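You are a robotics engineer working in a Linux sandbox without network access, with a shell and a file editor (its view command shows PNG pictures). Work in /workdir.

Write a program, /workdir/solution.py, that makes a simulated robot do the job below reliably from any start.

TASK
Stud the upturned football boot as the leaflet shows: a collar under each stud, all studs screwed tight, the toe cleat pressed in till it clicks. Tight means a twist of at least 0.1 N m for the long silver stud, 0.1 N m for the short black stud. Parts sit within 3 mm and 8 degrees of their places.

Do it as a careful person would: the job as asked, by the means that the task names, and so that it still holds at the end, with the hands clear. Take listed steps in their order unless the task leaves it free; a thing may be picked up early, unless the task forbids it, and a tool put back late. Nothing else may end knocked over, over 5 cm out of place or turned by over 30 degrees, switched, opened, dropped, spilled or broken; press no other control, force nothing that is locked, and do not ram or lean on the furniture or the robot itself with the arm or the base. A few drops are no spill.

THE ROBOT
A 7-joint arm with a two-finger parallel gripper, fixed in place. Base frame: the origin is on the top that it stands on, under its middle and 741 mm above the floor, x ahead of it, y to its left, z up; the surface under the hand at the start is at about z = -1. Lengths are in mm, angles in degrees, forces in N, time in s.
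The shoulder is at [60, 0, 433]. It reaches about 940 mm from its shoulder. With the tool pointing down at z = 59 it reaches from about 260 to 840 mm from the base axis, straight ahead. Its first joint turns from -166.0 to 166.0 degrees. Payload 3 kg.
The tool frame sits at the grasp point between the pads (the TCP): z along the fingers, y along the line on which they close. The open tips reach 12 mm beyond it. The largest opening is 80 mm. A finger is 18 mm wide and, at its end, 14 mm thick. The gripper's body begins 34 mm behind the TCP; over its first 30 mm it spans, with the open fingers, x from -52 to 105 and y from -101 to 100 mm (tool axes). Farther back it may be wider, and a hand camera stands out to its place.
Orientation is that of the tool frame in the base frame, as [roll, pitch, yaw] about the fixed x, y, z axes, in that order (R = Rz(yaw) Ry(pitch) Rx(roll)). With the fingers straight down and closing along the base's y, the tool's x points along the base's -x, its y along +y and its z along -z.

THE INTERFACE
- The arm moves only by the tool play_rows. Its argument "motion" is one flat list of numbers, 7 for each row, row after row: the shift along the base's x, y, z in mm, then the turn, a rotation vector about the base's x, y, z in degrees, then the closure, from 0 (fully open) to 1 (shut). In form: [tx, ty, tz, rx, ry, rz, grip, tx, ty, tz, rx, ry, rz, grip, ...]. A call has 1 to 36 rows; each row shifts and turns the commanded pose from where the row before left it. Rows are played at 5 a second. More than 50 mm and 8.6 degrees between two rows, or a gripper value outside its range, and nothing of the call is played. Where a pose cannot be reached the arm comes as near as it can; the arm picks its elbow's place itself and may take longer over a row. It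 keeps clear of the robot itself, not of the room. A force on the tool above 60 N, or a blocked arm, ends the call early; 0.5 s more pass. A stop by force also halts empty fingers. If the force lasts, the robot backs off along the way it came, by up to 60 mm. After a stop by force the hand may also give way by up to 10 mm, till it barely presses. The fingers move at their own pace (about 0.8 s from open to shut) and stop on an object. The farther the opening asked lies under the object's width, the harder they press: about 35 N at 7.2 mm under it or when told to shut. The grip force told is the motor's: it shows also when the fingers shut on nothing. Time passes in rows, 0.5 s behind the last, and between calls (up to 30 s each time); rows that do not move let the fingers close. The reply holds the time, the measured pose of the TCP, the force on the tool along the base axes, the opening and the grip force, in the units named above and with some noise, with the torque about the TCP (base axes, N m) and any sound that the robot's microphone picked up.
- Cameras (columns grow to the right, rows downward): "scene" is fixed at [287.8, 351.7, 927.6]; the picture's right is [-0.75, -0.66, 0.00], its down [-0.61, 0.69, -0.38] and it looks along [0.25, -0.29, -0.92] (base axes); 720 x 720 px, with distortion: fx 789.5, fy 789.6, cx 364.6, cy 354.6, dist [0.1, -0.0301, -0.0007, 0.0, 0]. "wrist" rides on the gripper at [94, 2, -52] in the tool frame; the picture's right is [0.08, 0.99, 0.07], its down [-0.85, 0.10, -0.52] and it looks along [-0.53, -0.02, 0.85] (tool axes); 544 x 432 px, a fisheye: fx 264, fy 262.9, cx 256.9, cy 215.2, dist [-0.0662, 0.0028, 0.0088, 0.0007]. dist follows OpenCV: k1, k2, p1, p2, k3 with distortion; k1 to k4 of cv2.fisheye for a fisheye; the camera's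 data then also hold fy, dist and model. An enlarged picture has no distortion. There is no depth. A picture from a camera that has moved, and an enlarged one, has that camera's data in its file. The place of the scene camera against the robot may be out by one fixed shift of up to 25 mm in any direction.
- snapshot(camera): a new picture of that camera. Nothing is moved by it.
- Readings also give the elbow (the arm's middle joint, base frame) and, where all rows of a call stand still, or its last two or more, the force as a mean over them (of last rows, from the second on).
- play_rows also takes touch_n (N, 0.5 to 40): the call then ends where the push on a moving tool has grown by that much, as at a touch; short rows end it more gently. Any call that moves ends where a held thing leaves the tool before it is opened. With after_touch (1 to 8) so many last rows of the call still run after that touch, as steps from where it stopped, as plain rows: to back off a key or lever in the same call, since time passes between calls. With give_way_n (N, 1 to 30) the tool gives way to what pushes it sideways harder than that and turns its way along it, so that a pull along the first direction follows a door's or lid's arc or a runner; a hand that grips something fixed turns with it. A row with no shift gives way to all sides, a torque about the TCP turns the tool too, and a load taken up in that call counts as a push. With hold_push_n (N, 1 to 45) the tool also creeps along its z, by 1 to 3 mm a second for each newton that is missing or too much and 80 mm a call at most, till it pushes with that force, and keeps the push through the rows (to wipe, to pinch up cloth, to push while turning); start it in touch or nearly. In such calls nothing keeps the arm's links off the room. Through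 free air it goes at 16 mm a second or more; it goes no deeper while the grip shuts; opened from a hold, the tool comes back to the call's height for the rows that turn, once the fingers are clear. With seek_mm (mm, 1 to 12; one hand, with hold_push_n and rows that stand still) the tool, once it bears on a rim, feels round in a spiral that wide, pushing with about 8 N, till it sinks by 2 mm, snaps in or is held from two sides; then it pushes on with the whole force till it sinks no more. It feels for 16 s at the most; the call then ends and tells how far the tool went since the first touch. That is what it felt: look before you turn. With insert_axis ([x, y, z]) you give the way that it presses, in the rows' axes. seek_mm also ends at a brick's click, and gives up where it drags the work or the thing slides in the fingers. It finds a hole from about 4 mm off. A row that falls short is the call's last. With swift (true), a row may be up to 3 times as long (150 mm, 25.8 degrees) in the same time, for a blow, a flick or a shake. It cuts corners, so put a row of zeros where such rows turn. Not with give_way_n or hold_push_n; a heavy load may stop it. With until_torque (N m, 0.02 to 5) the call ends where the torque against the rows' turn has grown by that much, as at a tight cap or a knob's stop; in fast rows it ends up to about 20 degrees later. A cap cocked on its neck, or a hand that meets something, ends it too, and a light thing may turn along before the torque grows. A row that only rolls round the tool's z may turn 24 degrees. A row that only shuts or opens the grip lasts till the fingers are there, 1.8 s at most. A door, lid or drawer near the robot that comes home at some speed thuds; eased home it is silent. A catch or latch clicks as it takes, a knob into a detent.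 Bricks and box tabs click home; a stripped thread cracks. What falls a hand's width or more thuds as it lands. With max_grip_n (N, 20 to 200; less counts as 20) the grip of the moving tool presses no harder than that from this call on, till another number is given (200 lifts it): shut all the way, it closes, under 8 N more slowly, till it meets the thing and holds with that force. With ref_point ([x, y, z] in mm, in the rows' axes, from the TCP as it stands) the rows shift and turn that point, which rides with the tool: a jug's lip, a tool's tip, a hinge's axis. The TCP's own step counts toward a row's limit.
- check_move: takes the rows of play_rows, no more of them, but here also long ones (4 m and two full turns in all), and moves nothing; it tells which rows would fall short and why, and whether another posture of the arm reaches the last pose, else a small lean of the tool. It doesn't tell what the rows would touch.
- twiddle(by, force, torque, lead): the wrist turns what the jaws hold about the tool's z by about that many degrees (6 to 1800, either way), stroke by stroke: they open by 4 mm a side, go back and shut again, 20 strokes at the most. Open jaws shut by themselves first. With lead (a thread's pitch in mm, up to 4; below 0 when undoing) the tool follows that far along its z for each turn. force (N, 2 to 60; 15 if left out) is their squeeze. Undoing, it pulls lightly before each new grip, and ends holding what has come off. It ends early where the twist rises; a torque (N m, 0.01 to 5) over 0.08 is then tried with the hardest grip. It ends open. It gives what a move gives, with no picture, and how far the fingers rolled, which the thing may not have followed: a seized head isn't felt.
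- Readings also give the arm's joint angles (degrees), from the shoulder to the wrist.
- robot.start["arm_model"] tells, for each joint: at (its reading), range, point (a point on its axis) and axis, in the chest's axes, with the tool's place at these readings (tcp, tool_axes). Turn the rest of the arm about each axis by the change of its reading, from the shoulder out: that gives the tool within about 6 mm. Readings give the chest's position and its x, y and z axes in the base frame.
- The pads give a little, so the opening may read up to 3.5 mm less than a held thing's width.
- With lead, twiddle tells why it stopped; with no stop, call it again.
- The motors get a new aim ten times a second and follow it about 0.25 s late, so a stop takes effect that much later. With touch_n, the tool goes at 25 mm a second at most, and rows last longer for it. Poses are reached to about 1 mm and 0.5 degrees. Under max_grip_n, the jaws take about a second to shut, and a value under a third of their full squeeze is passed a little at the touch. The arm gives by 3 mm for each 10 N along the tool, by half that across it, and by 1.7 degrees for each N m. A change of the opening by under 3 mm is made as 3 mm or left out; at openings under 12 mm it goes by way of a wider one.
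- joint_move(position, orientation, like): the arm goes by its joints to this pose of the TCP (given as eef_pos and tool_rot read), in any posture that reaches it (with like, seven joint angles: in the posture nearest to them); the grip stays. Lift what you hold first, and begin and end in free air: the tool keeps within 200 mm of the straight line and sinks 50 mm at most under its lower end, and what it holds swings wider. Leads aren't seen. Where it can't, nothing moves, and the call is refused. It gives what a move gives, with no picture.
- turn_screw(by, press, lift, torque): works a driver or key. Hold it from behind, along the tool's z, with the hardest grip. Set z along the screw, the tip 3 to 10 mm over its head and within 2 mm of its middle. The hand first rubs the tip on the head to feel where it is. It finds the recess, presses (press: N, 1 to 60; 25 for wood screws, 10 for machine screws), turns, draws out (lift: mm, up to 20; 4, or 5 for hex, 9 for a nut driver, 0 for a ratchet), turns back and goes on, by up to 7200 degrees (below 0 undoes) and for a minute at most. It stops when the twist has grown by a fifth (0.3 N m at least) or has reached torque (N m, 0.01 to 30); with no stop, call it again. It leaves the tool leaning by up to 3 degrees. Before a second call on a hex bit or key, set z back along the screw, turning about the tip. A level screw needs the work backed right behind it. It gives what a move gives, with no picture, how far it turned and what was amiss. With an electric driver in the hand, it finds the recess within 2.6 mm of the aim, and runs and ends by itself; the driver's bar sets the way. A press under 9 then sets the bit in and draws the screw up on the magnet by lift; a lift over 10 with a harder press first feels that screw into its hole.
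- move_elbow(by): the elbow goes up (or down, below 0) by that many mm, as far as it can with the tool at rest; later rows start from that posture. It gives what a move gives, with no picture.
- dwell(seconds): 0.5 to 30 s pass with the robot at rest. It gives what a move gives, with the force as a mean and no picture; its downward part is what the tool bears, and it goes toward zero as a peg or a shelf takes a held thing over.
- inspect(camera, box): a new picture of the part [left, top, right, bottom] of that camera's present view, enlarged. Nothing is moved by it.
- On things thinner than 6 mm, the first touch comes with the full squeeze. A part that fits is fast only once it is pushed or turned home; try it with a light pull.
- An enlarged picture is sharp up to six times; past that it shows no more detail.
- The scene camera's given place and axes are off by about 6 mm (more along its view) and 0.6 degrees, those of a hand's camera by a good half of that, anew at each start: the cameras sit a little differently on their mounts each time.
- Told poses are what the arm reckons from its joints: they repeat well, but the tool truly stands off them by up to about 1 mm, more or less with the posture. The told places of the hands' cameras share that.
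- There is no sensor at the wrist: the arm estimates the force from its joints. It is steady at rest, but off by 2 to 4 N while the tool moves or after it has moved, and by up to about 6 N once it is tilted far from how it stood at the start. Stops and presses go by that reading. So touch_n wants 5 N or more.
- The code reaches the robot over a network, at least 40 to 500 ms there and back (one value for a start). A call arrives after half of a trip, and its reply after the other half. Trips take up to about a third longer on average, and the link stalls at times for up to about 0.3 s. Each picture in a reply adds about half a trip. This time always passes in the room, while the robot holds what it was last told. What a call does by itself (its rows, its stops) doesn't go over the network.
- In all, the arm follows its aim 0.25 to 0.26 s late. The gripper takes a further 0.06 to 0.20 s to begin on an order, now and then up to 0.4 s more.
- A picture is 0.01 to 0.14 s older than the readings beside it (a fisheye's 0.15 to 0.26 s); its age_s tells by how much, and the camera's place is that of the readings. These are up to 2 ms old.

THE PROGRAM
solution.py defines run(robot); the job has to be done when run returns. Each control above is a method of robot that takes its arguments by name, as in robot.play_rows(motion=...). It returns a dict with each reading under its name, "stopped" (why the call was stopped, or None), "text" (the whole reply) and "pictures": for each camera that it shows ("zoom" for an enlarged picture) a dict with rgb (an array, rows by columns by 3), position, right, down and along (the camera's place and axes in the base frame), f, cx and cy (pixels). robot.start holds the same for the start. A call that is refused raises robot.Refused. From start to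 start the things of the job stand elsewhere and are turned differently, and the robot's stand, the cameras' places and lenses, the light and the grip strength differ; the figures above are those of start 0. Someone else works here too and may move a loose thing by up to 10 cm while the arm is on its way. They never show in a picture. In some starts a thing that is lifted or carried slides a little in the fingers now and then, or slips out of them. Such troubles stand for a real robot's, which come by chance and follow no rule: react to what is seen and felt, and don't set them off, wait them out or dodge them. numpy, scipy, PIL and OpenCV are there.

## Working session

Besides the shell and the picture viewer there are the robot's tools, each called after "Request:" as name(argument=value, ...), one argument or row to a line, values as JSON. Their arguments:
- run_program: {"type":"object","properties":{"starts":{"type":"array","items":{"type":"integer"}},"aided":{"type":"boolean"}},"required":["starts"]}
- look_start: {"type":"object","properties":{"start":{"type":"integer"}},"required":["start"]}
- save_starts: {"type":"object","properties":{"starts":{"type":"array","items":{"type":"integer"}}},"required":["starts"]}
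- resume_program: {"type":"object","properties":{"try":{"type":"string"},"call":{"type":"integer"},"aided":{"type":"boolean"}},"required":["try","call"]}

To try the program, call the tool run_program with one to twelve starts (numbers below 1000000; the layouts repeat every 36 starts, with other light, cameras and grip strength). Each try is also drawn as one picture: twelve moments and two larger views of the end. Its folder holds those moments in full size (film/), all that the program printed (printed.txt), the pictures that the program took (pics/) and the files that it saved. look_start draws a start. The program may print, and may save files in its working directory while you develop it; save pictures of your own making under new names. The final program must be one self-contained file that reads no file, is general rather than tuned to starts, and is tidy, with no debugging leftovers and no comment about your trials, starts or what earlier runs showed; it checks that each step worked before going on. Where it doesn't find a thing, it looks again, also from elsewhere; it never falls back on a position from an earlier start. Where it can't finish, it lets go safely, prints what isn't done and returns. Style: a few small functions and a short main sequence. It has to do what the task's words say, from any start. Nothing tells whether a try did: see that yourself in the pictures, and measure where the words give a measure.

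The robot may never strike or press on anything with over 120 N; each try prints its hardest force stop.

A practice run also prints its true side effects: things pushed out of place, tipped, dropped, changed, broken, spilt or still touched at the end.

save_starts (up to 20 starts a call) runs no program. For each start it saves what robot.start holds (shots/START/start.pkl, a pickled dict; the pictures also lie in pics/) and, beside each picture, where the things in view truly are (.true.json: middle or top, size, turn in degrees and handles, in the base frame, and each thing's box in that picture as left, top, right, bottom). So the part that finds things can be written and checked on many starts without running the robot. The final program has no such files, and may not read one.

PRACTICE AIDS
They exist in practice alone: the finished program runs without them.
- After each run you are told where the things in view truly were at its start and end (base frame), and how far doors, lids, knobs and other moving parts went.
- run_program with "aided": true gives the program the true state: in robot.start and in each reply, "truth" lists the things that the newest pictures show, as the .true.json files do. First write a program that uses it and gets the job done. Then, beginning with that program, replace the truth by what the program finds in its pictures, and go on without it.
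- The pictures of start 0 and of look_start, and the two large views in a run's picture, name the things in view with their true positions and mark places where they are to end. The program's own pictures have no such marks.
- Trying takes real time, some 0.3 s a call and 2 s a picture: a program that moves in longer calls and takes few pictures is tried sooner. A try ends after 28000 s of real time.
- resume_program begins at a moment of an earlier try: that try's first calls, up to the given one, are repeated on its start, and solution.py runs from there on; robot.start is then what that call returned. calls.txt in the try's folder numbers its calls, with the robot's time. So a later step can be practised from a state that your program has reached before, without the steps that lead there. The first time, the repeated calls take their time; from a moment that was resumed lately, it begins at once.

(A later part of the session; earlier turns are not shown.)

```bash
cd /workdir && cat src/00_head.py src/25_arm.py src/50_room.py src/60_fetch.py
```

```text
"""Stud an upturned football boot: collars, screwed studs and a pressed-in toe cleat.

Lengths are in mm, angles in degrees.  All things are found by matching edge models to the
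pictures.  The models are drawn at scale 1; the scale of the set is measured on the boot.
"""
import collections
import contextlib
import itertools
import re
from dataclasses import dataclass, replace

import cv2
import numpy as np
from scipy import ndimage
from scipy.optimize import least_squares
from scipy.spatial import ConvexHull
from scipy.spatial.transform import Rotation

UP = np.array([0.0, 0.0, 1.0])


class Trouble(Exception):
    """A step did not work."""


def turn(*rotvec):
    return Rotation.from_rotvec(rotvec, degrees=True).as_matrix()


def unit(v):
    return v / (np.linalg.norm(v, axis=-1, keepdims=True) + 1e-12)


def bearing(v):
    return float(np.degrees(np.arctan2(v[1], v[0])))


def wrap(angle, period=360):
    return (angle + period / 2) % period - period / 2


def grid(*axes):
    return np.array(list(itertools.product(*axes)), float)




# ---------------------------------------------------------------- the arm

SHOULDER, LIMBS = np.array([60.0, 0.0, 433.0]), np.array([327, 393])
TIP, HOVER, START_TURN = 12.0, 30.0, 45
TORQUE, PRESS = 0.2, 48  # N m on a stud, N on the cleat


def tool_axes(heading, pitch=0.0):
    """Fingers down, the camera toward `heading`; a positive pitch raises the camera."""
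    return turn(0, 0, heading) @ turn(0, -pitch, 0) @ np.diag([1, -1, -1])


def attitude(hand):
    """Heading and pitch."""
    return bearing(hand.R[:, 1]) + 90, bearing([-hand.R[2, 2], hand.R[2, 0]])


def hand_at(p, R):
    return Thing("hand", np.asarray(p, float), R, 1.0)


def shifted(thing, shift):
    return replace(thing, p=thing.p + shift)


def raised(thing, height):
    return shifted(thing, height * UP)


def motion_between(a, b):
    """The shift and the turn that lead from one pose to another."""
    return np.r_[b.p - a.p, Rotation.from_matrix(b.R @ a.R.T).as_rotvec(True)]


def to_polar(hand):
    """Azimuth, radius, height, two angles of lean, and the last joint's spin from the middle of its range."""
    azimuth = bearing(hand.p - SHOULDER)
    R = turn(0, 0, -azimuth) @ hand.R
    lean = unit(np.cross(R[:, 2], UP)) * (180 - hand.tilt)
    spin = wrap(225 - bearing(turn(*-lean) @ R[:, 0]))
    return np.array([azimuth, radius_of(hand.p), hand.p[2], *lean[:2], spin])


def from_polar(azimuth, radius, z, lean_x, lean_y, spin):
    about = turn(0, 0, azimuth)
    return hand_at(SHOULDER * [1, 1, 0] + about @ [radius, 0, z], about @ turn(lean_x, lean_y, 0) @ tool_axes(225 - spin))


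def wrist(hand):
    flange = hand.world([0, 0, -207])
    return flange + hand.R[:, :2] @ unit(hand.local(SHOULDER)[:2]) * 88


def posture(hand):
    """About the joint angles for a pose, with the elbow straight up."""
    azimuth, _, _, _, lean, spin = to_polar(hand)
    reach = wrist(hand) - SHOULDER
    far, rise = np.linalg.norm(reach), np.degrees(np.arcsin(unit(reach)[2]))
    a, b = np.degrees(np.arccos(np.clip((far ** 2 + LIMBS ** 2 - LIMBS[::-1] ** 2) / (2 * far * LIMBS), -1, 1)))
    return np.array([azimuth, 75.4 - rise - a, 0, a + b + 26.7, 0, 77.9 + rise - b + lean, spin - 45])


def leaning_out(polar, elbow):
    """The pose with these polar coordinates, leaning outward as far as the elbow needs to stay under an angle."""
    polar = np.array(polar)
    while posture(from_polar(*polar))[3] > elbow and polar[4] < 40:
        polar[4] += 2
    return from_polar(*polar)


def radius_of(point):
    return np.hypot(*(point - SHOULDER)[:2])


def above(point, lean=0, spin=45):
    return leaning_out([bearing(point - SHOULDER), radius_of(point), point[2], 0, lean, spin], 173.5)


def route(arm, goal, height):
    """Poses up to a height, across and down again; near the base the hand keeps off and leans out."""
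    corners = np.array([to_polar(hand) for hand in (arm.aim, arm.aim, goal, goal)])
    corners[1:3, 2] = max(height, arm.aim.p[2], goal.p[2])
    corners[:2, 5] += 360 * round((arm.joints[6] + 45 - corners[0, 5]) / 360)
    poses = []
    for a, b in zip(corners, corners[1:]):
        count = int(np.linalg.norm((b - a) / [3, 35, 35, 5, 5, 7]) + 1.9)
        for q, p in zip(np.linspace(a, b, count), np.linspace(from_polar(*a).p, from_polar(*b).p, count) - SHOULDER):
            q[:2] = bearing(p), max(np.hypot(*p[:2]), min(q[1], 330))
            poses.append(leaning_out(q, 167))
    return poses + [goal]


class Arm:
    def __init__(self, robot):
        self.robot, self.reply = robot, robot.start
        self.aim, self.gap = self.hand, self.opening
        view = View.of(robot.start["pictures"]["wrist"])
        self.lens = replace(view, pos=self.hand.local(view.pos), axes=self.hand.R.T @ view.axes)
        self.mount, self.skin = np.zeros(6), body_skin(self.lens)
        self.load, self.span, self.failed, self.clicked = None, 0.0, [], False

    @property
    def hand(self):
        return hand_at(self.reply["eef_pos"], Rotation.from_euler("xyz", self.reply["tool_rot"], True).as_matrix())

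    @property
    def opening(self):
        return self.reply["opening"]

    @property
    def push(self):
        return self.reply["wrist_force"][2]

    @property
    def joints(self):
        return self.reply["joint angles"]

    @property
    def held(self):
        return replace(self.load, p=self.hand.world(self.load.p), R=self.hand.R @ self.load.R)

    def holds(self, part):
        self.load = replace(part, p=self.hand.local(part.p), R=self.hand.R.T @ part.R)

    def bringing(self, point, R):
        """The hand, with axes R, that brings the held part to a point."""
        return hand_at(point - R @ self.load.p, R)

    @contextlib.contextmanager
    def attempt(self, hand):
        """Remember a pose as one to avoid if what is done there fails."""
        try:
            yield
        except Trouble:
            self.failed.append(hand)
            raise

    def play(self, steps, **options):
        """Play shifts and turns; tells whether they were stopped."""
        for i in range(0, len(steps), 36):
            self.reply = self.robot.play_rows(motion=self.rows(steps[i:i + 36]), **options)
            self.clicked |= bool(re.search("heard:.*(snap|click)", self.reply["text"]))
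            if "out of reach" in self.reply["text"]:
                self.aim = self.hand
                raise Trouble("a pose is out of reach")
            if self.reply["stopped"]:
                self.aim = self.hand
                return True
        return False

    def rows(self, steps):
        return [float(x) for step in steps for x in (*step, max(0, 1 - self.gap / 80))]

    def follow(self, poses, step=45, rest=0, **options):
        steps = []
        for pose in poses:
            move = motion_between(self.aim, pose)
            count = int(max(np.linalg.norm(move[:3]) / step, np.linalg.norm(move[3:]) / 8.4)) + 1
            steps += [move / count] * count
            self.aim = pose
        stopped = self.play(steps + [np.zeros(6)] * rest, **options)
        drift = 0.3 * motion_between(self.aim, self.hand)
        self.aim = hand_at(self.aim.p + drift[:3], turn(*drift[3:]) @ self.aim.R)
        return stopped

    def reaches(self, goal, *further):
        """Whether the joints allow the way to a pose and on from there; only leaning ones are in doubt."""
        poses = [self.aim, *route(self, goal, 230)[::-4][::-1], *further]
        steps = list(map(motion_between, poses, poses[1:]))
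        return goal.tilt > 172 or "would fall short" not in self.robot.check_move(motion=self.rows(steps))

    def go(self, goal, height, **descent):
        poses = route(self, goal, height)
        summit = max(range(len(poses)), key=lambda i: (round(poses[i].p[2]), i))
        if self.follow(poses[:summit]) or self.untwist(self.aim) or self.follow(poses[summit:], rest=2, **descent):
            raise Trouble("the hand is stopped on its way")

    def untwist(self, pose):
        """If the shoulder or the forearm has twisted far, take a plain posture in free air over a pose."""
        if (abs(self.joints[2]) > 35 or abs(self.joints[4]) > 120) and abs(to_polar(pose)[3]) < 8:
            clear, pose = (raised(hand, max(0, 250 - hand.p[2])) for hand in (self.aim, pose))
            for _ in range(8):
                with contextlib.suppress(Trouble):
                    self.follow([clear])
                if self.hand.p[2] > 205:
                    return self.repose(pose)

    def repose(self, pose):
        angles = Rotation.from_matrix(pose.R).as_euler("xyz", True)
        with contextlib.suppress(self.robot.Refused):
            self.reply = self.robot.joint_move(position=pose.p.tolist(), orientation=angles.tolist(),
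                                               like=posture(pose).tolist())
            self.aim = pose

    def touch_down(self, hand, step=1):
        """Go straight down toward a pose; tells whether something was met."""
        met = self.follow([hand], step=step, touch_n=6)
        if met and np.hypot(*(self.hand.p - hand.p)[:2]) < 2:
            self.aim = raised(hand, self.hand.p[2] - hand.p[2])
        return met

    def lower(self, hand, beyond=0):
        """Feel the way down to a pose, or a little beyond it, slowly at the end; gives the height over it."""
        self.touch_down(raised(hand, 4), 3.5)
        self.touch_down(raised(hand, -beyond))
        return self.hand.p[2] - hand.p[2]

    def lift(self, height):
        self.follow([raised(self.aim, height)], step=12, rest=2)

    def jaws(self, gap, force=20):
        self.gap = gap
        self.play([np.zeros(6)] * 2, max_grip_n=force)

    def twiddle(self):
        """Turn what stands between the jaws; tells whether it has come tight."""
        self.reply = self.robot.twiddle(by=950, lead=0.8, force=30, torque=TORQUE)
        self.aim = self.hand
        return "rose to the torque" in self.reply["text"]

    def look(self, point=None, half=30):
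        """The wrist camera's picture, or an enlarged one of `half` mm to each side of a point."""
        if point is None:
            return remount(View.of(self.robot.snapshot(camera="wrist")["pictures"]["wrist"]), self.mount)
        size = np.array(self.lens.rgb.shape[1::-1])
        spot = self.hand.local(point)
        reach = np.clip(self.lens.focal[0] * np.arctan(half / np.linalg.norm(spot - self.lens.pos)), 40, 170)
        middle = np.clip(self.lens.project(spot), reach, size - reach)
        reply = self.robot.inspect(camera="wrist", box=[int(x) for x in (*(middle - reach), *(middle + reach))])
        return remount(View.of(reply["pictures"]["zoom"]), self.mount)


def remount(view, change):
    return replace(view, pos=view.pos + view.axes @ change[:3], axes=view.axes @ turn(*change[3:]))


# ---------------------------------------------------------------- room for the hand

def wires(corners, step):
    """Points along all the lines between some corners."""
    return np.vstack([np.linspace(a, b, int(np.linalg.norm(b - a) / step) + 2)
                      for a, b in itertools.combinations(corners, 2)])


FINGER = np.array([(x, y, z) for x in (-9, 9) for y, z in ((0, TIP), (14, TIP), (0, -34), (28, -34))])
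FINGER_SKIN = wires(FINGER, 5)
PALM = [np.r_[grid((-22, 22), (-102, 102), [-34]), grid((-32, 32), (-102, 102), (-55, -103))],
        grid((-52, -30), (-16, 16), (-75, -34)), grid((-25, 25), (-95, 0), (-158, -103))]


def both_fingers(points, gap):
    return [(points + [0, gap / 2, 0]) * [1, side, 1] for side in (1, -1)]


def body_skin(lens):
    """Points on the gripper's body and camera, and on the camera's line of sight to the fingers."""
    camera = lens.pos + grid((-17, 17), (-14, 14), (-30, 0)) @ lens.axes.T
    return np.vstack([wires(corners, 10) for corners in (*PALM, camera, np.outer([0.3, 1], lens.pos))])


def distance(obstacles, points):
    return min(outside(planes, points).min() for planes in obstacles)


def body_room(arm, hand, obstacles):
    links = np.r_[hand.world(np.outer([-150, -200, -250], UP)), np.linspace(wrist(hand), SHOULDER, 12)[:3]]
    return min(distance(obstacles, hand.world(arm.skin)), distance(obstacles, links) - 65)


def finger_room(hand, gap, obstacles):
    return distance(obstacles, hand.world(both_fingers(FINGER_SKIN, gap)))


def in_reach(hand):
    """A first judgement of the joints' ranges; the last joint of a leaning hand is left to the arm's own check."""
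    spin = 150 if hand.tilt > 160 else 175
    return all(43 < q[3] < 171 and q[5] > -30 and abs(q[6] + 45) < spin for q in map(posture, (hand, raised(hand, HOVER))))


# ---------------------------------------------------------------- choosing a grasp

GRIP_HEIGHT = {"collar": 3.8, "stud": 6.0, "cleat": 8.0}
PITCHES, PLAY, PUSH_GAP = range(-65, 91, 5), 8, 30
PAD = grid(np.arange(-7, 7.1, 0.5), [0], np.arange(3, TIP, 0.1))


def family(part):
    return part.kind.split()[-1]


def width(part, hand):
    """How wide a part is between the jaws."""
    return part.scale * np.ptp(SHAPES[part.kind].corners, axis=0)[np.abs(hand.R[:, 1] @ part.R).argmax()]


def slant(part, hand):
    """The pitch that the hand needs to hold this part upright."""
    axis = part.R[:, 2] @ hand.R
    return bearing([-axis[2], axis[0]])


def fit_to_place(part, hand):
    return -28 < slant(part, hand) < 48 and abs(part.R[:, 2] @ hand.R[:, 1]) < 0.5


def hand_on(part, R, side=0):
    """The hand, with axes R, whose pads (or one side of them) take a part most surely, and how slight that hold is."""
    final, pad = fit_to_place(part, hand_at(part.p, R)), PAD[side * PAD[:, 0] >= 5.5 * abs(side)]
    contact = part.world((GRIP_HEIGHT[family(part)] - 2 * (not final)) * UP)
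    corners = contact + (np.array([[[-9, 0, TIP]], [[9, 0, TIP]]]) - pad) @ R.T
    free = corners[..., 2] - foot(part)
    if final:
        free = np.minimum(free, part.local(corners)[..., 2] + 3 * (family(part) == "stud"))
    slight = 1 / (TIP - pad[:, 2]) + 2 / (9 - abs(pad[:, 0])) + 100 * np.maximum(0.8 - free.min(0), 0)
    return hand_at(contact - R @ pad[slight.argmin()], R), slight.min()


def grasp_headings(part, bench):
    """Headings at which the jaws may close on a part, each with a cost."""
    if part.kind == "cleat" and abs(part.R[2, 1]) < 0.3:
        return [(bearing(part.R[:, 1]) + side, 0) for side in (90, -90)]
    if 8 < part.tilt < 172:
        offs = [-8, 0, 8] + [90] * (abs(part.tilt - 90) < 12) + [-50, -35, 35, 50] * (bench.leeway > 0)
        return [(bearing(part.R[:, 2]) + side + off, abs(off) / 20) for side, off in grid((0, 180), offs)]
    return [(bearing(bench.boot.R[:, 0]) + off, 0) for off in np.arange(0, 360, 7.5)]


def angle_between(a, b):
    return np.degrees(np.arccos(np.clip((np.sum(a.R * b.R) - 1) / 2, -1, 1)))


def reluctance(arm, hand):
    """A cost for turning the hand, for joints near their ends, and for poses like those that have failed."""
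    failures = sum(np.linalg.norm(hand.p - other.p) < 15 and angle_between(hand, other) < 25 for other in arm.failed)
    q = posture(hand)
    strain = max(0, 60 - q[3]) / 15 + max(0, -10 - q[5]) / 50 + max(0, abs(q[6] + 45) - 100) / 100
    return np.interp(angle_between(hand, arm.aim), [4, 8, 180], [0, 0.3, 0.45]) + strain + 1.5 * failures


def cheapest(arm, options, obstacles):
    """The pose, among (cost, pose, opening) options, that costs least once the room round it is counted in."""
    lowest, choice = np.inf, None
    for cost, hand, gap in sorted(((cost + reluctance(arm, hand), hand, gap) for cost, hand, gap in options),
                                  key=lambda option: option[0]):
        if cost < lowest and in_reach(hand) and finger_room(hand, gap, obstacles) > 0.3:
            room = body_room(arm, hand, obstacles)
            cost += max(0, 15 - room) / 15 + 0.4 * (finger_room(hand, gap + 6, obstacles) < 0.3)
            if room > 4 and cost < lowest and arm.reaches(hand):
                lowest, choice = cost, hand
    return choice


def grasps(bench, part):
    """Hand poses that take a part, each with a cost; the dearest are those that call for a second grasp."""
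    sides = (0, 1, -1) if 8 < part.tilt < 172 else [0]
    for (heading, cost), pitch, side in itertools.product(grasp_headings(part, bench), PITCHES, sides):
        if part.tilt > 8 or fit_to_place(part, hand_at(part.p, tool_axes(heading, pitch))):
            hand, slight = hand_on(part, tool_axes(heading, pitch), side)
            askew = min(abs(slant(part, hand) - 10), 90)
            if not fit_to_place(part, hand):
                cost += 6 + np.interp(abs(slant(part, hand)), [90, 120, 150], [0, 1, 5]) * (family(part) == "collar")
            if slight < 5:
                yield cost + slight + askew / 300 + abs(pitch) / 150, hand, width(part, hand) + PLAY


def plan_grasp(arm, bench, part, options=None):
    """The best hand pose for taking a part, or None where there is no room."""
    return cheapest(arm, options or grasps(bench, part), bench.obstacles(part.middle))


# ---------------------------------------------------------------- fetching a part

def travel(arm, bench, goal):
    """Go to a pose by the lowest clear route; where room is scarce, feel the way down."""
    furniture = bench.furniture()
    for height in range(195, 400, 30):
        if all(body_room(arm, hand, furniture[:-1]) > 20
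               for hand in route(arm, goal, height) if hand.p[2] > height - 1):
            break
    room = min(body_room(arm, goal, furniture), finger_room(goal, max(arm.gap, arm.opening), furniture))
    arm.go(goal, height, **({"touch_n": 9} if room < 12 else {}))


def pusher(arm, bench, point, way, heading):
    """A hand that stands with both fingers beside a point, ready to push it along a way; None if there is no room."""
    across = unit(np.cross(UP, point - SHOULDER))
    options = [((lean + abs(pitch) + 3 * rise) / 10,
                hand_at(point - 22 * way + rise * UP, turn(*lean * across) @ tool_axes(heading + side, pitch)), PUSH_GAP)
               for lean, pitch, side, rise in grid((0, 4, 9, 18), (0, 15, -15), (0, 180), (0, 4))]
    return cheapest(arm, options, bench.obstacles(point))


def push(arm, bench, hand, way, far):
    arm.gap = PUSH_GAP
    travel(arm, bench, raised(hand, 45))
    if arm.lower(hand) > 5:
        raise Trouble("the fingers do not get down to push")
    arm.follow([shifted(hand, (far + 15) * way)], step=3, touch_n=35)
    arm.follow([shifted(arm.aim, -8 * way)])
    bench.boot = shifted(bench.boot, far * way)
    relocate_boot(arm, bench)
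    relocate_board(arm, bench)


def boot_push(arm, bench, goal):
    """The next push on the edge of the sole that slides the boot toward a place, if there is one."""
    for x, y, facing, most in (0, 43.5, 97, 60), (0, -40, -100, 30), (125, 0, 13, 45), (-125.5, 0, 180, 45):
        edge = bench.boot.world([x, y, 0])
        way = unit(bench.boot.p - edge)
        far = min((goal - bench.boot.p) @ way, most)
        hand = far > 9 and pusher(arm, bench, edge, way, bearing(bench.boot.R[:, 0]) + facing)
        if hand:
            return hand, way, far
    return None


def board_push(arm, bench, shift):
    """The push on the cleat's block that shifts the whole board, if there is one."""
    edge = bench.board.world(SLOTS[-1] + [15, 0, 0]) + 2 * UP
    hand = pusher(arm, bench, edge, unit(shift), bearing(bench.board.R[:, 0]))
    return hand and (hand, unit(shift), np.linalg.norm(shift))


def rearrange(arm, bench, good):
    """Push the boot, or else the board, toward the nearest place that makes the bench good; tells whether it could."""
    places = bench.home.p + grid((-40, -20, 0, 15), (-70, -55, -42, -28, 0, 25, 42), [0]) @ bench.home.R.T
    shifts = sorted(places - bench.boot.p, key=lambda shift: np.abs(shift @ bench.boot.R) @ [2, 1, 0])
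    pull = bench.home.p + 36 * bench.home.R @ unit(SLOTS[-1] * [1, 1, 0]) - bench.board.p
    for shift in [*shifts, pull]:
        moved = bench.moved(shift, shift is pull or bench.board_follows)
        if np.linalg.norm(shift) > 10 and moved.boot_has_room() and good(moved):
            plan = (boot_push(arm, bench, moved.boot.p) if shift is not pull
                    else board_push(arm, bench, shift) or boot_push(arm, bench, bench.home.p))
            if plan:
                note('make_room', shift @ bench.boot.R, shift is pull, bench.board_follows, good.__name__)
                push(arm, bench, *plan)
                return True
    return False


def make_room(arm, bench, part):
    """Rearrange the bench a little so that the hand gets at a part, or else do with less room."""
    def graspable(moved):
        along = (moved.board.p - bench.board.p) * bench.carries(part)
        return plan_grasp(arm, moved, shifted(part, along), [(cost, shifted(hand, along), gap) for cost, hand, gap in options])

    for bench.leeway in (0, 6, 10, 15):
        options = list(grasps(bench, part))
        note('leeway', bench.leeway)
        if graspable(bench) or rearrange(arm, bench, graspable):
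            return
    bench.forget(part.middle)
    raise Trouble(f"there is no room to take the {part.kind}")


def bring_in_reach(arm, bench):
    """Slide the boot away from the robot if the next place is too near for an upright hand."""
    for _ in range(5):
        if bench.due_in_reach() or not rearrange(arm, bench, Bench.due_in_reach):
            return


def hovering(hand):
    """The pose over a grasp from which the camera sees the part."""
    heading, pitch = attitude(hand)
    return hand_at(hand.p + HOVER * UP, tool_axes(heading, pitch if pitch > -28 else 0))


def look_closely(arm, bench, part, reach=12):
    bench.forget(part.middle)
    view = arm.look(part.middle, 33 + reach)
    seen = recognise(view, bench, [part.kind], part.middle, reach)
    if part.score and seen.kind == part.kind:
        seen = best([seen, locate(view, part, 8, below(foot(part)))])
    note('seen', seen, bench.boot.local(seen.middle)); show(arm, 'seen', view, [seen], half=24)
    as_before = np.linalg.norm(seen.middle - part.middle) < 3 and seen.R[:, 2] @ part.R[:, 2] > 0.95
    if seen.score > (0.38 if as_before else 0.48):
        bench.enter(seen)
        if seen.kind == part.kind:
            return seen
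    raise Trouble(f"the {part.kind} is not where it was")


def approach(arm, bench, part):
    """Come over a part and look at it closely; gives the part as seen and the hand that takes it, if any."""
    hand = plan_grasp(arm, bench, part)
    for _ in range(4):
        if hand is None:
            return part, None
        note('plan', part, 'heading', wrap(attitude(hand)[0] - bearing(bench.boot.R[:, 0])), 'pitch', attitude(hand)[1], 'slant', slant(part, hand), 'room', body_room(arm, hand, bench.obstacles(part.middle)))
        arm.gap = width(part, hand) + PLAY
        with arm.attempt(hand):
            travel(arm, bench, hovering(hand))
            part = look_closely(arm, bench, part)
        planned, hand = hand, plan_grasp(arm, bench, part)
        if hand and angle_between(hand, planned) < 16 and np.linalg.norm(hand.p - planned.p) < 10:
            break
    return part, hand


def check_hold(arm):
    if not -5 < arm.opening - arm.span < 2:
        raise Trouble(f"the {arm.load.kind} is not held properly")


def let_go(arm):
    """Open the jaws and draw back; gives the part as it was left."""
    part, arm.load = arm.held, None
    arm.jaws(arm.span + PLAY)
    arm.lift(HOVER)
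    arm.aim = arm.hand
    return part


def take(arm, bench, part, hand):
    with arm.attempt(hand):
        arm.span = width(part, hand)
        arm.gap = arm.span + PLAY
        if angle_between(hand, arm.aim) > 16:
            travel(arm, bench, raised(hand, HOVER))
        arm.follow([raised(hand, 22)])
        if arm.lower(hand) > 2.5:
            raise Trouble(f"the fingers do not get down round the {part.kind}")
        arm.jaws(0, 35 if part.kind == "cleat" else 20)
        arm.holds(part)
        try:
            check_hold(arm)
        except Trouble:
            let_go(arm)
            raise
        bench.forget(part.middle)
        arm.lift(HOVER)
        check_hold(arm)
        bench.laid_at = ()


def layings(arm, bench):
    """Hand poses that lay the held part on the sole, each with a cost.

    A collar should come down the right way up; another part on its side, its head to the open side of the boot.
    """
    spots = bench.boot.world(LEDGES if family(arm.load) == "collar" else LEDGES[:1])
    side = bearing(bench.boot.R[:, 0]) - 90 - 15 * np.sign(bench.boot.local(SHOULDER)[0])
    for (rank, spot), heading, pitch in itertools.product(enumerate(spots), range(0, 360, 15), PITCHES):
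        R = tool_axes(side + heading, pitch)
        part = replace(arm.load, R=R @ arm.load.R)
        part = shifted(part, spot - part.middle)
        hand = arm.bringing(part.p, R)
        lowest = min(foot(part, True), hand.world(FINGER)[:, 2].min() - 0.5)
        if family(part) == "collar":
            cost = np.interp(part.tilt, [0, 45, 60, 66, 120, 180], [0, 0.5, 1.5, 9, 9, 4])
        else:
            cost = abs(part.tilt - 90) / 60 + abs(wrap(bearing(part.R[:, 2]) - side)) / 30
        yield cost + rank + abs(pitch) / 100, raised(hand, spot[2] - lowest), arm.span + PLAY


def set_down(arm, bench):
    """Lay the held part on the sole, where the hand can come at it from the side."""
    hand = cheapest(arm, layings(arm, bench), bench.obstacles(bench.boot.world(WAIST)))
    if hand is None:
        raise Trouble("there is no room on the sole")
    note('set_down', 'heading', wrap(attitude(hand)[0] - bearing(bench.boot.R[:, 0])), 'pitch', attitude(hand)[1], 'slant', slant(arm.held, arm.hand))
    arm.failed.append(hand)
    travel(arm, bench, raised(hand, 25))
    arm.lower(hand, 10)
    bench.laid_at = tuple(bench.boot.local(arm.held.middle)[:2])
    let_go(arm)


def look_on_sole(arm, bench, kind):
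    """See how the part lies that was laid on the sole, if it has stayed there."""
    part = Thing(kind, bench.boot.world([*bench.laid_at, 2]), bench.boot.R, bench.boot.scale)
    for spin in (45, -45, 135):
        with contextlib.suppress(Trouble):
            travel(arm, bench, above(part.middle + 60 * UP, 0, spin))
            look_closely(arm, bench, part, 22)
            return
    bench.laid_at = ()


def choose(arm, bench, kind):
    """The part of a kind to take next: one on the sole, or else a well-seen one that the hand gets at."""
    if bench.laid_at and not any(map(bench.on_sole, bench.loose)):
        look_on_sole(arm, bench, kind)
    if not any(part.kind == kind for part in bench.loose):
        survey(arm, bench)
    parts = sorted((part for part in bench.loose if part.kind == kind), key=lambda part: -part.score)
    if not parts:
        raise Trouble(f"no {kind} is to be seen")
    parts = list(filter(bench.on_sole, parts)) or [part for part in parts if part.score > parts[0].score - 0.3]
    return next((part for part in parts if plan_grasp(arm, bench, part)), parts[0])


def fetch(arm, bench, kind):
    """Get a part of this kind into the fingers in such a way that it can be fitted."""
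    bring_in_reach(arm, bench)
    for _ in range(8):
        part, hand = approach(arm, bench, choose(arm, bench, kind))
        if hand is None:
            make_room(arm, bench, part)
            continue
        take(arm, bench, part, hand)
        if fit_to_place(part, hand) and (bench.due_in_reach() or bench.on_sole(part)):
            return
        set_down(arm, bench)
        bring_in_reach(arm, bench)
    raise Trouble(f"no good hold on the {kind} is found")
```

```bash
cd /workdir && cat src/40_bench.py src/70_fit.py src/80_main.py
```

```text
# ---------------------------------------------------------------- the bench and its loose parts

ROBOT_FOOT = [grid((-170, 147), (-116, 216), (55, 102)), lathe((95, 100), (85, 520), sides=12, x=SHOULDER[0])]
LEAFLET = np.array([(x, y, z) for x in (-210, 210) for y, z in ((0, 0), (0, 3), (151, 265), (193, 0))])
WALL = grid((-1500, 1500), (170, 900), (0, 1500))
TINTS = {"blue collar": (-0.2, 0.5, -0.4), "orange collar": (0.72, -0.6, -0.5), "black stud": (0.1, -0.05, -0.9),
         "silver stud": (0.12, -0.05, -0.2), "cleat": (0, 0, 0.1)}


@dataclass
class Bench:
    """What is known of the things on the table."""
    boot: Thing
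    board: Thing
    leaflet: Thing
    white: np.ndarray
    home: Thing
    loose: tuple = ()
    laid_at: tuple = ()
    done: int = 0
    surveys: int = 0
    leeway: float = 0.0
    board_follows: bool = False

    def due(self):
        """The next part, in its place."""
        return seat(self.boot, *STEPS[self.done])

    def due_in_reach(self):
        return radius_of(self.due().p) > 288

    def on_boot(self):
        return landmarks(self.boot)[:6] + [seat(self.boot, *step) for step in STEPS[:self.done]]

    def needed(self):
        return collections.Counter(kind for kind, _ in STEPS[self.done:])

    def forget(self, point):
        self.loose = [part for part in self.loose if np.linalg.norm(part.middle - point) > 12]

    def enter(self, part):
        self.forget(part.middle)
        self.loose.append(part)

    def carries(self, part):
        return self.board.local(part.middle)[2] > BOARD

    def on_sole(self, part):
        return part.middle[2] > self.boot.p[2]

    def boot_has_room(self):
        """Whether the stand is on the board and clear of loose parts, and the board clear of the leaflet."""
        return (all(outside(self.floors()[4][0], part.p) > 14 for part in self.loose)
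                and np.all(np.abs(self.board.local(self.boot.p)[:2] + [15, 0]) < [38, 65])
                and self.leaflet.local(self.board.world(TRAYS[0] * [0.75, 1, 1]))[:, 1].max() < -2)

    def floors(self):
        """Solids that a part may lie on, from the table up, each with the height of its top."""
        solids = [self.board.world(grid((-2000, 2000), (-2000, 2000), (2 * TABLE, TABLE))),
                  *map(self.board.world, TRAYS), self.boot.world(grid((-136, 136), (-65, 65), (BOARD, PLATE))),
                  self.boot.world(np.r_[SOLE, SOLE + PLATE * UP])]
        return [(planes_of(solid), solid[:, 2].max()) for solid in solids]

    def furniture(self):
        solids = [*ROBOT_FOOT, self.leaflet.world(LEAFLET), self.leaflet.world(WALL)]
        return [planes for planes, _ in self.floors()] + list(map(planes_of, solids))

    def obstacles(self, apart_from):
        """Solids to keep clear of, less the leeway: they are drawn generously, and a loose part may be brushed."""
        parts = [part for part in (*self.loose, *self.on_boot()) if np.hypot(*(part.middle - apart_from)[:2]) > 11]
        return ([planes + [0, 0, 0, self.leeway / 3] for planes in self.furniture()]
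                + [np.c_[FACETS, self.leeway - (part.world(SHAPES[part.kind].corners) @ FACETS.T).max(0)] for part in parts])

    def moved(self, shift, with_board):
        """The bench as it would be with the boot shifted."""
        along = shift * with_board
        return replace(self, boot=shifted(self.boot, shift), board=shifted(self.board, along),
                       loose=[shifted(part, along * self.carries(part)) for part in self.loose])


FACETS = np.r_[ring(1, 0, 12), [UP]]
CORE = ring(8, 4, 12)


def ground(floors, points):
    """The height of the highest floor under each point."""
    return np.max([np.where(outside(planes, points * [1, 1, 0] + (top - 1) * UP) < 0, top, -np.inf)
                   for planes, top in floors], axis=0)


def stances(kind, at_slot):
    """The ways in which a part may lie or lean; only a slot holds a stud or the cleat upright."""
    if "collar" in kind:
        ways = [(0, 0), (180, 0), *grid((25, 52, 128), range(0, 360, 30))]
    else:
        ways = [*grid((58, 90), range(0, 360, 15)),
                *grid([0 if at_slot else 180], range(0, 60 if "stud" in kind else 180, 15))]
    return [turn(0, 0, yaw) @ turn(*tilt * axis) for tilt, yaw in ways for axis in np.eye(3)[:1 + (kind == "cleat")]]


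def rolled(part):
    """A stud turned about its axis in all the ways that look different."""
    return [replace(part, R=part.R @ turn(0, 0, roll)) for roll in range(0, 60 if "stud" in part.kind else 1, 15)]


def locate(view, guess, reach, screens):
    """Find a thing near a guess, at the height and with the lean of the guess."""
    fits = match(view, rolled(guess), reach, 0.3, screens)[:2]
    return best(refine(view, fit, freedom([1, 1, 0], [0, 0, 3]), 0.12, screens) for fit in [guess, *fits])


def foot(part, whole=False):
    """The height of a part's lowest point; shank and pins count only for the whole."""
    corners = SHAPES[part.kind].corners
    return part.world(corners[whole | (corners[:, 2] >= 0)])[:, 2].min()


def rest_on(view, part, level, whole=False):
    """Move a part along the line of sight until it rests on a level."""
    middle = view.at_height(part.middle, part.middle[2] + level - foot(part, whole))
    return replace(part, p=part.p + middle - part.middle)


def below(level):
    return [np.array([[0, 0, 1, -level]])]


def plausible(bench, part, level):
    """Whether a fit rests on this level and is not a thing that belongs to the boot."""
    floors, fixed = bench.floors(), bench.on_boot()[6 * ("collar" in part.kind):]
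    return (abs(ground(floors, part.middle + ring(4, 0, 8)) - level).min() < 1
            and distance([planes for planes, top in floors if top > level] or below(level), part.world(CORE)) > -1
            and all(np.linalg.norm(part.middle - other.middle) > 14 for other in fixed))


def examine(view, bench, kind, spot, reach):
    """The best fit of a part of this kind that rests near a spot."""
    mm = np.linalg.norm(spot - view.pos) / 1000
    at_slot = np.linalg.norm(bench.board.local(spot) - SLOTS, axis=1).min() < 24
    fits = []
    for level in set(ground(bench.floors(), spot + ring(12, 0, 8))):
        screens = below(level) + [planes for planes, top in bench.floors()[:4] if top > level]
        guesses = [rest_on(view, Thing(kind, spot - 4 * R[:, 2], R, bench.boot.scale), level)
                   for R in bench.board.R @ stances(kind, at_slot)]
        guesses = sum(map(rolled, match(view, guesses, reach, 0.25 + mm, screens[:1])[:16]), [])
        for part in match(view, guesses, reach, 0.25 + mm, screens)[:6]:
            lean = 0 if part.tilt % 179 < 2 else 6
            part = rest_on(view, refine(view, part, freedom([2, 2, 0], [lean, lean, 8]), mm, screens), level)
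            fits.append(replace(part, score=(part.score - 0.005 * lean) * (1 if plausible(bench, part, level) else 0.3)))
    return best(fits)


def tint(rgb, white):
    """Redness, blueness and lightness against a reference colour."""
    return np.log((rgb + 10.0) / (white + 10.0)) @ np.array([[1, 0, 0], [-1, -1, 0.4], [0, 1, 0]])


def colour_at(view, points, percentile=50):
    return np.percentile(sample(view.rgb, view.project(points)[None])[0], percentile, axis=0)


def recognise(view, bench, kinds, spot, reach):
    """The best fit among some kinds; which kind a stud is, its shape and its lightness tell together."""
    part = best(examine(view, bench, kind, spot, reach) for kind in kinds)
    if "stud" not in part.kind or part.score < 0.3:
        return part
    lightness = tint(colour_at(view, part.world(ring(4, 6)), 15), bench.white)[2]
    silver, black = (examine(view, bench, kind, part.middle, 6) for kind in ("silver stud", "black stud"))
    return silver if silver.score + 2 * (lightness + 0.58) > black.score else black


def blobs(view, middle):
    """Spots of about a part's size that stand out in hue or lightness, each with its colour."""
    rgb = view.patch(middle, 200, 1, from_above=True).rgb
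    difference = np.nan_to_num(tint(rgb, cv2.medianBlur(np.nan_to_num(rgb).astype(np.uint8), 45)))
    contrast = np.linalg.norm(difference, axis=2)
    strength = ndimage.gaussian_filter(contrast, 5) - ndimage.gaussian_filter(contrast, 12)
    peaks = (strength == ndimage.maximum_filter(strength, 11)) & (strength > 0.018)
    for v, u in np.argwhere(peaks & ndimage.minimum_filter(rgb[..., 0] >= 0, 21, mode="constant")):
        near = np.s_[v - 8:v + 9, u - 8:u + 9]
        yield middle + [u - 200, 200 - v, 0], np.median(rgb[near][contrast[near] >= np.median(contrast[near])], axis=0)


def parts_in(view, bench, middle):
    """The loose parts that a picture shows round a point."""
    floors, furniture = bench.floors(), bench.furniture()
    for point, rgb in blobs(view, middle):
        spots = np.array([view.at_height(point, top + 5) for _, top in floors])
        spot = spots[ground(floors, spots) > spots[:, 2] - 6][-1]
        if (any(hidden_by(planes, spot[None] + 8 * UP, view.pos)[0] for planes in furniture)
                or any(np.linalg.norm(spot - part.p) < 16 for part in bench.on_boot()[6:])):
            continue
        latitude = min(0.3 + 0.12 * bench.surveys, 0.7)
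        kinds = [kind for kind in bench.needed() if np.linalg.norm(tint(rgb, bench.white) - TINTS[kind]) < latitude]
        if kinds:
            yield recognise(view, bench, kinds, spot, 14)


def find_board(view, board):
    turned = [replace(board, R=turn(0, 0, yaw) @ board.R) for yaw in range(-10, 11, 2)]
    return best(refine(view, fit, freedom([3, 3, 0], [0, 0, 1]), 1.2) for fit in [board, *match(view, turned, 80, 2.5)[:3]])


def find_leaflet(view, board):
    guesses = [Thing("leaflet", board.world([0, 0, TABLE]) + board.R @ [x, y, 0], turn(0, 0, yaw) @ board.R, 1.0)
               for x, y, yaw in grid(range(-120, 121, 6), range(135, 220, 5), range(-8, 9, 2))]
    patch = view.patch(board.world([0, 200, TABLE]), 420, 3)
    field = patch.edge_field(1.2, 0.1)
    leaflet = max(guesses, key=lambda guess: agreement(field, *guess.edges(patch)[1:]))
    return refine(view, leaflet, freedom([3, 3, 0], [0, 0, 1]), 1.0)


def find_bench(arm, boot):
    arm.go(lookout(boot.world([30, 130, BOARD])), 330)
    view = arm.look()
    board = find_board(view, replace(boot, kind="board"))
    return Bench(boot, board, find_leaflet(view, board), colour_at(view, boot.world(SOLE * 0.5)), boot)


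def relocate_boot(arm, bench):
    for height, spin, reach in (130, 45, 40), (220, -45, 120), (220, 135, 160):
        travel(arm, bench, above(bench.boot.p + height * UP, 0, spin))
        seen = track_boot(arm.look(), bench.boot, reach, range(-reach // 3, reach // 3, 3))
        note('relocate', seen, bench.boot.local(seen.p))
        if seen.score > 0.5:
            bench.boot = refine(arm.look(seen.p, 160), seen, freedom([3, 3, 0], [0, 0, 2]), 0.5)
            return
    raise Trouble("the boot is nowhere to be seen")


def relocate_board(arm, bench):
    """Find the board anew; the parts that lie on it have gone along with it."""
    travel(arm, bench, lookout(bench.board.world([30, 130, BOARD])))
    old, view = bench.board, arm.look()
    new = best(find_board(view, replace(old, p=p)) for p in (old.p, bench.boot.p))
    note('board', new, old.local(new.p))
    if new.score > 0.35 and np.abs(new.world(TRAYS[0]) - old.world(TRAYS[0])).max() > 4:
        bench.board, bench.board_follows = new, np.linalg.norm(new.p - old.p) > 10
        bench.loose = [replace(part, p=new.world(old.local(part.p)), R=new.R @ old.R.T @ part.R)
                       if bench.carries(part) else part for part in bench.loose]


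def lookout(point, spin=45):
    """A pose from which the camera looks steeply down on a point."""
    radius = radius_of(point)
    lean = np.interp(radius, [550, 720], [25, 0]) * (spin == 45)
    return from_polar(np.clip(bearing(point - SHOULDER), -105, 105), np.clip(radius + 2 * lean, 330, 780), 330, 0, lean, spin)


def survey(arm, bench):
    """Look over the table, first where the parts are laid out, until all that are still needed are seen."""
    seen, spin = [], (45, 45, 135, -45)[bench.surveys % 4]
    bench.surveys += 1
    for i, (x, y) in enumerate([(30, 130), (210, 0), (-230, 100), (-280, -40), (0, -140), (0, 0), (300, -180), (330, 100),
                                (-450, 100), (-450, -180), (-150, -330), (150, -330), (480, -40)]):
        spot = bench.board.world([x, y, BOARD])
        with contextlib.suppress(Trouble):
            travel(arm, bench, lookout(spot, spin))
        for part in parts_in(arm.look(spot, 175), bench, spot):
            if 0.36 < part.score < 0.65:
                before = part
                part = recognise(arm.look(part.middle), bench, [part.kind], part.middle, 8)
                note('second', before, part)
            seen += [part] * (part.score > 0.45)
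        bench.loose = []
        for part in sorted(seen, key=lambda part: part.score):
            bench.enter(part)
        if i >= 3 and not bench.needed() - collections.Counter(part.kind for part in bench.loose):
            break
    note('survey', *(f"{p.kind} {p.score:.2f} t{p.tilt:.0f} {p.middle.round()};" for p in bench.loose)); keep('bench%d' % arm.robot.n, dict(bench.__dict__, mount=arm.mount))


# ---------------------------------------------------------------- fitting a part

def hand_screens(arm):
    return [planes_of(arm.hand.world(finger)) for finger in both_fingers(FINGER, arm.opening)]


def plan_placing(arm, bench, place):
    """The heading at which to put the held part in its place."""
    pitch, obstacles = slant(arm.held, arm.hand), bench.obstacles(place.p)
    stand = bench.boot.world(WAIST) + (place.p[2] - foot(place, True)) * UP
    options = []
    first = bearing(place.R[:, 0]) + 90 * (abs(arm.load.R[1, 0]) > 0.7)
    for heading in first + np.arange(0, 360, 180 if place.kind == "cleat" else 15):
        swings = (0, START_TURN / 2, START_TURN) if family(place) == "stud" else [0]
        hands = [arm.bringing(stand, tool_axes(heading, max(0, pitch))),
                 *(arm.bringing(place.p, tool_axes(heading - swing, pitch)) for swing in swings)]
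        faults = sum(not in_reach(hand) or body_room(arm, hand, obstacles) < 5
                     or finger_room(raised(hand, 2), arm.span + PLAY, obstacles) < 0.5 for hand in hands)
        options.append((10 * faults + reluctance(arm, hands[1]), heading, hands))
    for cost, heading, hands in sorted(options):
        if arm.reaches(hands[1], *hands):
            note('placing', wrap(heading - bearing(bench.boot.R[:, 0])), pitch, cost)
            return heading
    raise Trouble(f"the arm cannot bring the {place.kind} to its place")


def apart(view, a, b):
    """The distance between two things across the line of sight."""
    return np.linalg.norm(np.cross(a.p - b.p, unit(a.p - view.pos)))


def gauge(arm, bench, R):
    """Touch the held part down on the sole, and see there just how it sits in the fingers."""
    spot = bench.boot.world(WAIST)
    hand = arm.bringing(spot - foot(replace(arm.load, p=np.zeros(3), R=R @ arm.load.R), True) * UP, R)
    travel(arm, bench, raised(hand, 22))
    check_hold(arm)
    if abs(arm.lower(hand, 8)) > 7:
        raise Trouble("the sole is not felt where it should be")
    arm.follow([], rest=2)
    view, held, screens = arm.look(arm.held.middle, 25), arm.held, hand_screens(arm)
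    firm = held.kind == "cleat"  # its flat sides do not turn between the pads
    loose = freedom([2, 2, 0], [0.5, 1, 1] if firm else [0.5, 3, 4], tool_axes(bearing(R[:, 0])))
    fits = []
    for lean in [0] if firm else range(-30, 31, 6):
        guess = rest_on(view, replace(held, R=turn(*lean * R[:, 1]) @ held.R), spot[2], True)
        fit = refine(view, match(view, rolled(guess), 5 if firm else 9, 0.3, screens)[0], loose, 0.15, screens)
        surprise = min(abs(slant(fit, hand) - slant(held, hand)), 99 if family(fit) == "stud" else fit.tilt)
        fits.append(replace(rest_on(view, fit, spot[2], True), score=fit.score - surprise / 150))
    part = rest_on(view, refine(view, best(fits), loose / 2, 0.1, screens), spot[2], True)
    note('gauge', part, 'in hand', arm.hand.local(part.p), 'was', arm.load.p, 'slant', slant(part, arm.hand), slant(arm.held, arm.hand)); show(arm, 'held', view, [part], screens)
    if part.score < 0.2:
        raise Trouble(f"the {part.kind} cannot be made out in the fingers")
    arm.holds(part)


def sight(arm, bench, place, R):
    """Hover behind a place and find its exact middle."""
    kind = {"collar": "insert", "stud": "blue collar", "cleat": "holes"}[family(place)]
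    mark = replace(raised(place, bench.boot.p[2] - place.p[2]), kind=kind)
    hover = arm.bringing(mark.p + 34 * R[:, 2] / R[2, 2], R)
    arm.follow([raised(arm.aim, 40), raised(hover, 10), raised(hover, 10), hover], step=25, rest=3)
    view, screens = arm.look((mark.middle + arm.held.middle) / 2, 42), hand_screens(arm)
    seen = locate(view, mark, 12, screens + [planes_of(arm.held.world(SHAPES[place.kind].corners))])
    held = locate(view, arm.held, 7, screens)
    slid = apart(view, held, arm.held)
    note('sight', seen, bench.boot.R.T @ (seen.p - mark.p), 'slid', slid, held.score); show(arm, 'site', view, [seen, held], screens, half=30)
    if seen.score < 0.4 or slid > 1.2:
        raise Trouble(f"the {place.kind} and its place are not seen where they should be")
    bench.boot = shifted(bench.boot, seen.p - mark.p)
    return seen.p


def home_in(arm, hand):
    """Ease down to a pose until the readings agree with it; the joints stick a little."""
    arm.follow([raised(hand, 3)], step=8)
    for height in (1, 0, 1, 0, 1, 0):
        arm.follow([raised(hand, height)])
        if np.hypot(*(arm.hand.p - hand.p)[:2]) < 0.35:
            break


def thread_catches(arm):
    """Give the held stud a first turn under a light push, and try with a light pull whether it stays."""
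    pushed = arm.hand.p[2] - 2
    arm.play([[0, 0, -1, 0, 0, 0]] * 2 + [[0, 0, 0, 0, 0, -START_TURN / 9]] * 9 + [[0] * 6] * 2,
             ref_point=(arm.held.p - arm.hand.p).tolist())
    level = arm.hand.p[2]
    arm.play([[0, 0, (level + 1.5 - pushed) / 3, 0, 0, 0]] * 3 + [[0] * 6] * 2)
    arm.aim = arm.hand
    note('catch', level - pushed, arm.hand.p[2] - level)
    return arm.hand.p[2] - level < 0.45


def offer(arm, bench, place):
    """Lower the held part until it has entered its place."""
    heading = plan_placing(arm, bench, place)
    rim = place.scale * {"collar": INSERT, "stud": COLLAR + SHANK, "cleat": PIN}[family(place)]
    with arm.attempt(arm.bringing(place.p, tool_axes(heading, slant(arm.held, arm.hand)))):
        looking = tool_axes(heading, max(0, slant(arm.held, arm.hand)))
        gauge(arm, bench, looking)
        middle = sight(arm, bench, place, looking)
        R = tool_axes(heading, slant(arm.held, arm.hand))
        arm.follow([arm.bringing(middle + 32 * UP, R)], step=20)
        for offset in (0, 0.8, -0.8):
            spot = middle + turn(0, 0, heading) @ [offset, 0, 0]
            home_in(arm, arm.bringing(spot + (rim + 1.4) * UP, R))
            check_hold(arm)
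            before = (arm.held.p - middle) @ turn(0, 0, heading)
            arm.touch_down(arm.bringing(spot - 2 * UP, R))
            note('offer', place.kind, offset, 'before', before, 'after', (arm.held.p - middle) @ turn(0, 0, heading), 'sunk', rim - (arm.held.p - middle)[2])
            check_hold(arm)
            if thread_catches(arm) if family(place) == "stud" else arm.held.p[2] - middle[2] < rim - 3:
                return
        raise Trouble(f"the {place.kind} does not go in")


def misplacement(arm, bench, place):
    """How far from its place a part is seen to be; a stud is measured from its collar."""
    view, screens = arm.look(place.middle, 32), hand_screens(arm)
    if family(place) == "stud":
        collar = replace(place, kind="blue collar", p=place.world(-COLLAR * UP))
        shift = locate(view, collar, 6, screens + [planes_of(place.world(SHAPES[place.kind].corners))]).p - collar.p
        place, bench.boot = shifted(place, shift), shifted(bench.boot, shift)
    part = locate(view, place, 8, screens + below(place.p[2]))
    note('misplacement', part, apart(view, part, place)); show(arm, 'done', view, [part], screens + below(place.p[2]))
    return apart(view, part, place) if part.score > 0.45 else np.inf


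def check_flat(arm, bench, place):
    if misplacement(arm, bench, place) > 2.5:
        raise Trouble(f"the {place.kind} does not lie flat")


def screw_in(arm, bench, place):
    """Turn a stud stroke by stroke until it withstands the torque and is seen to be down."""
    for spin in (0, 0, 0, 0, 60, -60):
        hand = above(place.p + (TIP + 3.2) * UP, 0, spin)
        arm.gap = 16 * place.scale + PLAY
        arm.go(raised(hand, 20), 0)
        arm.lower(hand)
        arm.jaws(0)
        if arm.opening < 8:
            break
        tight = arm.twiddle()
        arm.gap = 16 * place.scale + PLAY
        arm.lift(HOVER)
        if tight and misplacement(arm, bench, place) < 1.3:
            return
    raise Trouble(f"the {place.kind} does not come tight")


def press_in(arm, bench, place):
    """Press on the cleat with shut fingers, harder and harder, until it has clicked and is felt to be down."""
    hand = above(place.world(CLEAT * UP) + TIP * UP)
    arm.gap = 0
    arm.go(raised(hand, 20), 0)
    height = arm.lower(hand, 5)
    for _ in range(16):
        if arm.clicked or height < -3 or arm.push > PRESS or arm.play([[0, 0, -1, 0, 0, 0]] * 2 + [[0] * 6] * 3):
            break
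        height = arm.hand.p[2] - hand.p[2]
    arm.lift(2 * HOVER)
    arm.aim = arm.hand
    note('pressed', height, arm.clicked)
    if not arm.clicked or abs(height) > 2:
        raise Trouble("the cleat does not click")


# ---------------------------------------------------------------- the job

def set_up(arm):
    """Find the boot and what stands round it, at the second try if need be."""
    with contextlib.suppress(Trouble):
        return find_bench(arm, calibrate(arm, find_boot(arm)))
    note('TROUBLE set_up')
    return find_bench(arm, calibrate(arm, find_boot(arm)))


def recover(arm, bench, regrasp):
    """After a failed try, see where the boot stands and whether the part is still held."""
    bench.leeway = 0
    if arm.load and arm.opening < arm.span - 5:
        arm.load, bench.loose = None, []
    arm.untwist(above(bench.boot.p))
    relocate_boot(arm, bench)
    if arm.load and regrasp and not (arm.load.kind == "cleat" and fit_to_place(arm.held, arm.hand)):
        set_down(arm, bench)


def persist(step, tries, arm, bench):
    """Try a step for the part that is due until it works."""
    for attempt in range(tries):
        try:
            note('=====', step.__name__, *STEPS[bench.done], attempt)
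            if attempt:
                recover(arm, bench, regrasp=attempt % 3 == 0)
            return step(arm, bench, bench.due())
        except Trouble as trouble:
            note('TROUBLE', trouble)
            last = trouble
    raise last


def fit_part(arm, bench, place):
    if arm.load is None:
        fetch(arm, bench, place.kind)
    offer(arm, bench, bench.due())
    let_go(arm)
    persist({"collar": check_flat, "stud": screw_in, "cleat": press_in}[family(place)], 3, arm, bench)


def clear_away(arm, bench):
    """Put down what is still held, slide the boot back if it is far from its place, and take the hand away."""
    with contextlib.suppress(Trouble):
        if arm.load and arm.opening > 3:
            set_down(arm, bench)
    for _ in range(5):
        with contextlib.suppress(Trouble):
            plan = np.linalg.norm(bench.boot.p - bench.home.p) > 40 and boot_push(arm, bench, bench.home.p)
            if not plan:
                return travel(arm, bench, above(bench.boot.p + 200 * UP))
            push(arm, bench, *plan)


def run(robot):
    arm, bench = Arm(robot), None
    try:
        bench = set_up(arm)
        note(bench.board, bench.leaflet)
        while bench.done < len(STEPS):
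            persist(fit_part, 14, arm, bench)
            bench.done, bench.leeway = bench.done + 1, 0
            keep('state%02d_%d' % (bench.done, arm.robot.n), dict(bench.__dict__, mount=arm.mount, aim=arm.aim, gap=arm.gap))
    except (Trouble, robot.Refused) as trouble:
        left = bench.needed() if bench else collections.Counter(kind for kind, _ in STEPS)
        print(f"Not fitted: {', '.join(f'{count} x {kind}' for kind, count in left.items())} ({trouble}).")
    if bench:
        clear_away(arm, bench)
```

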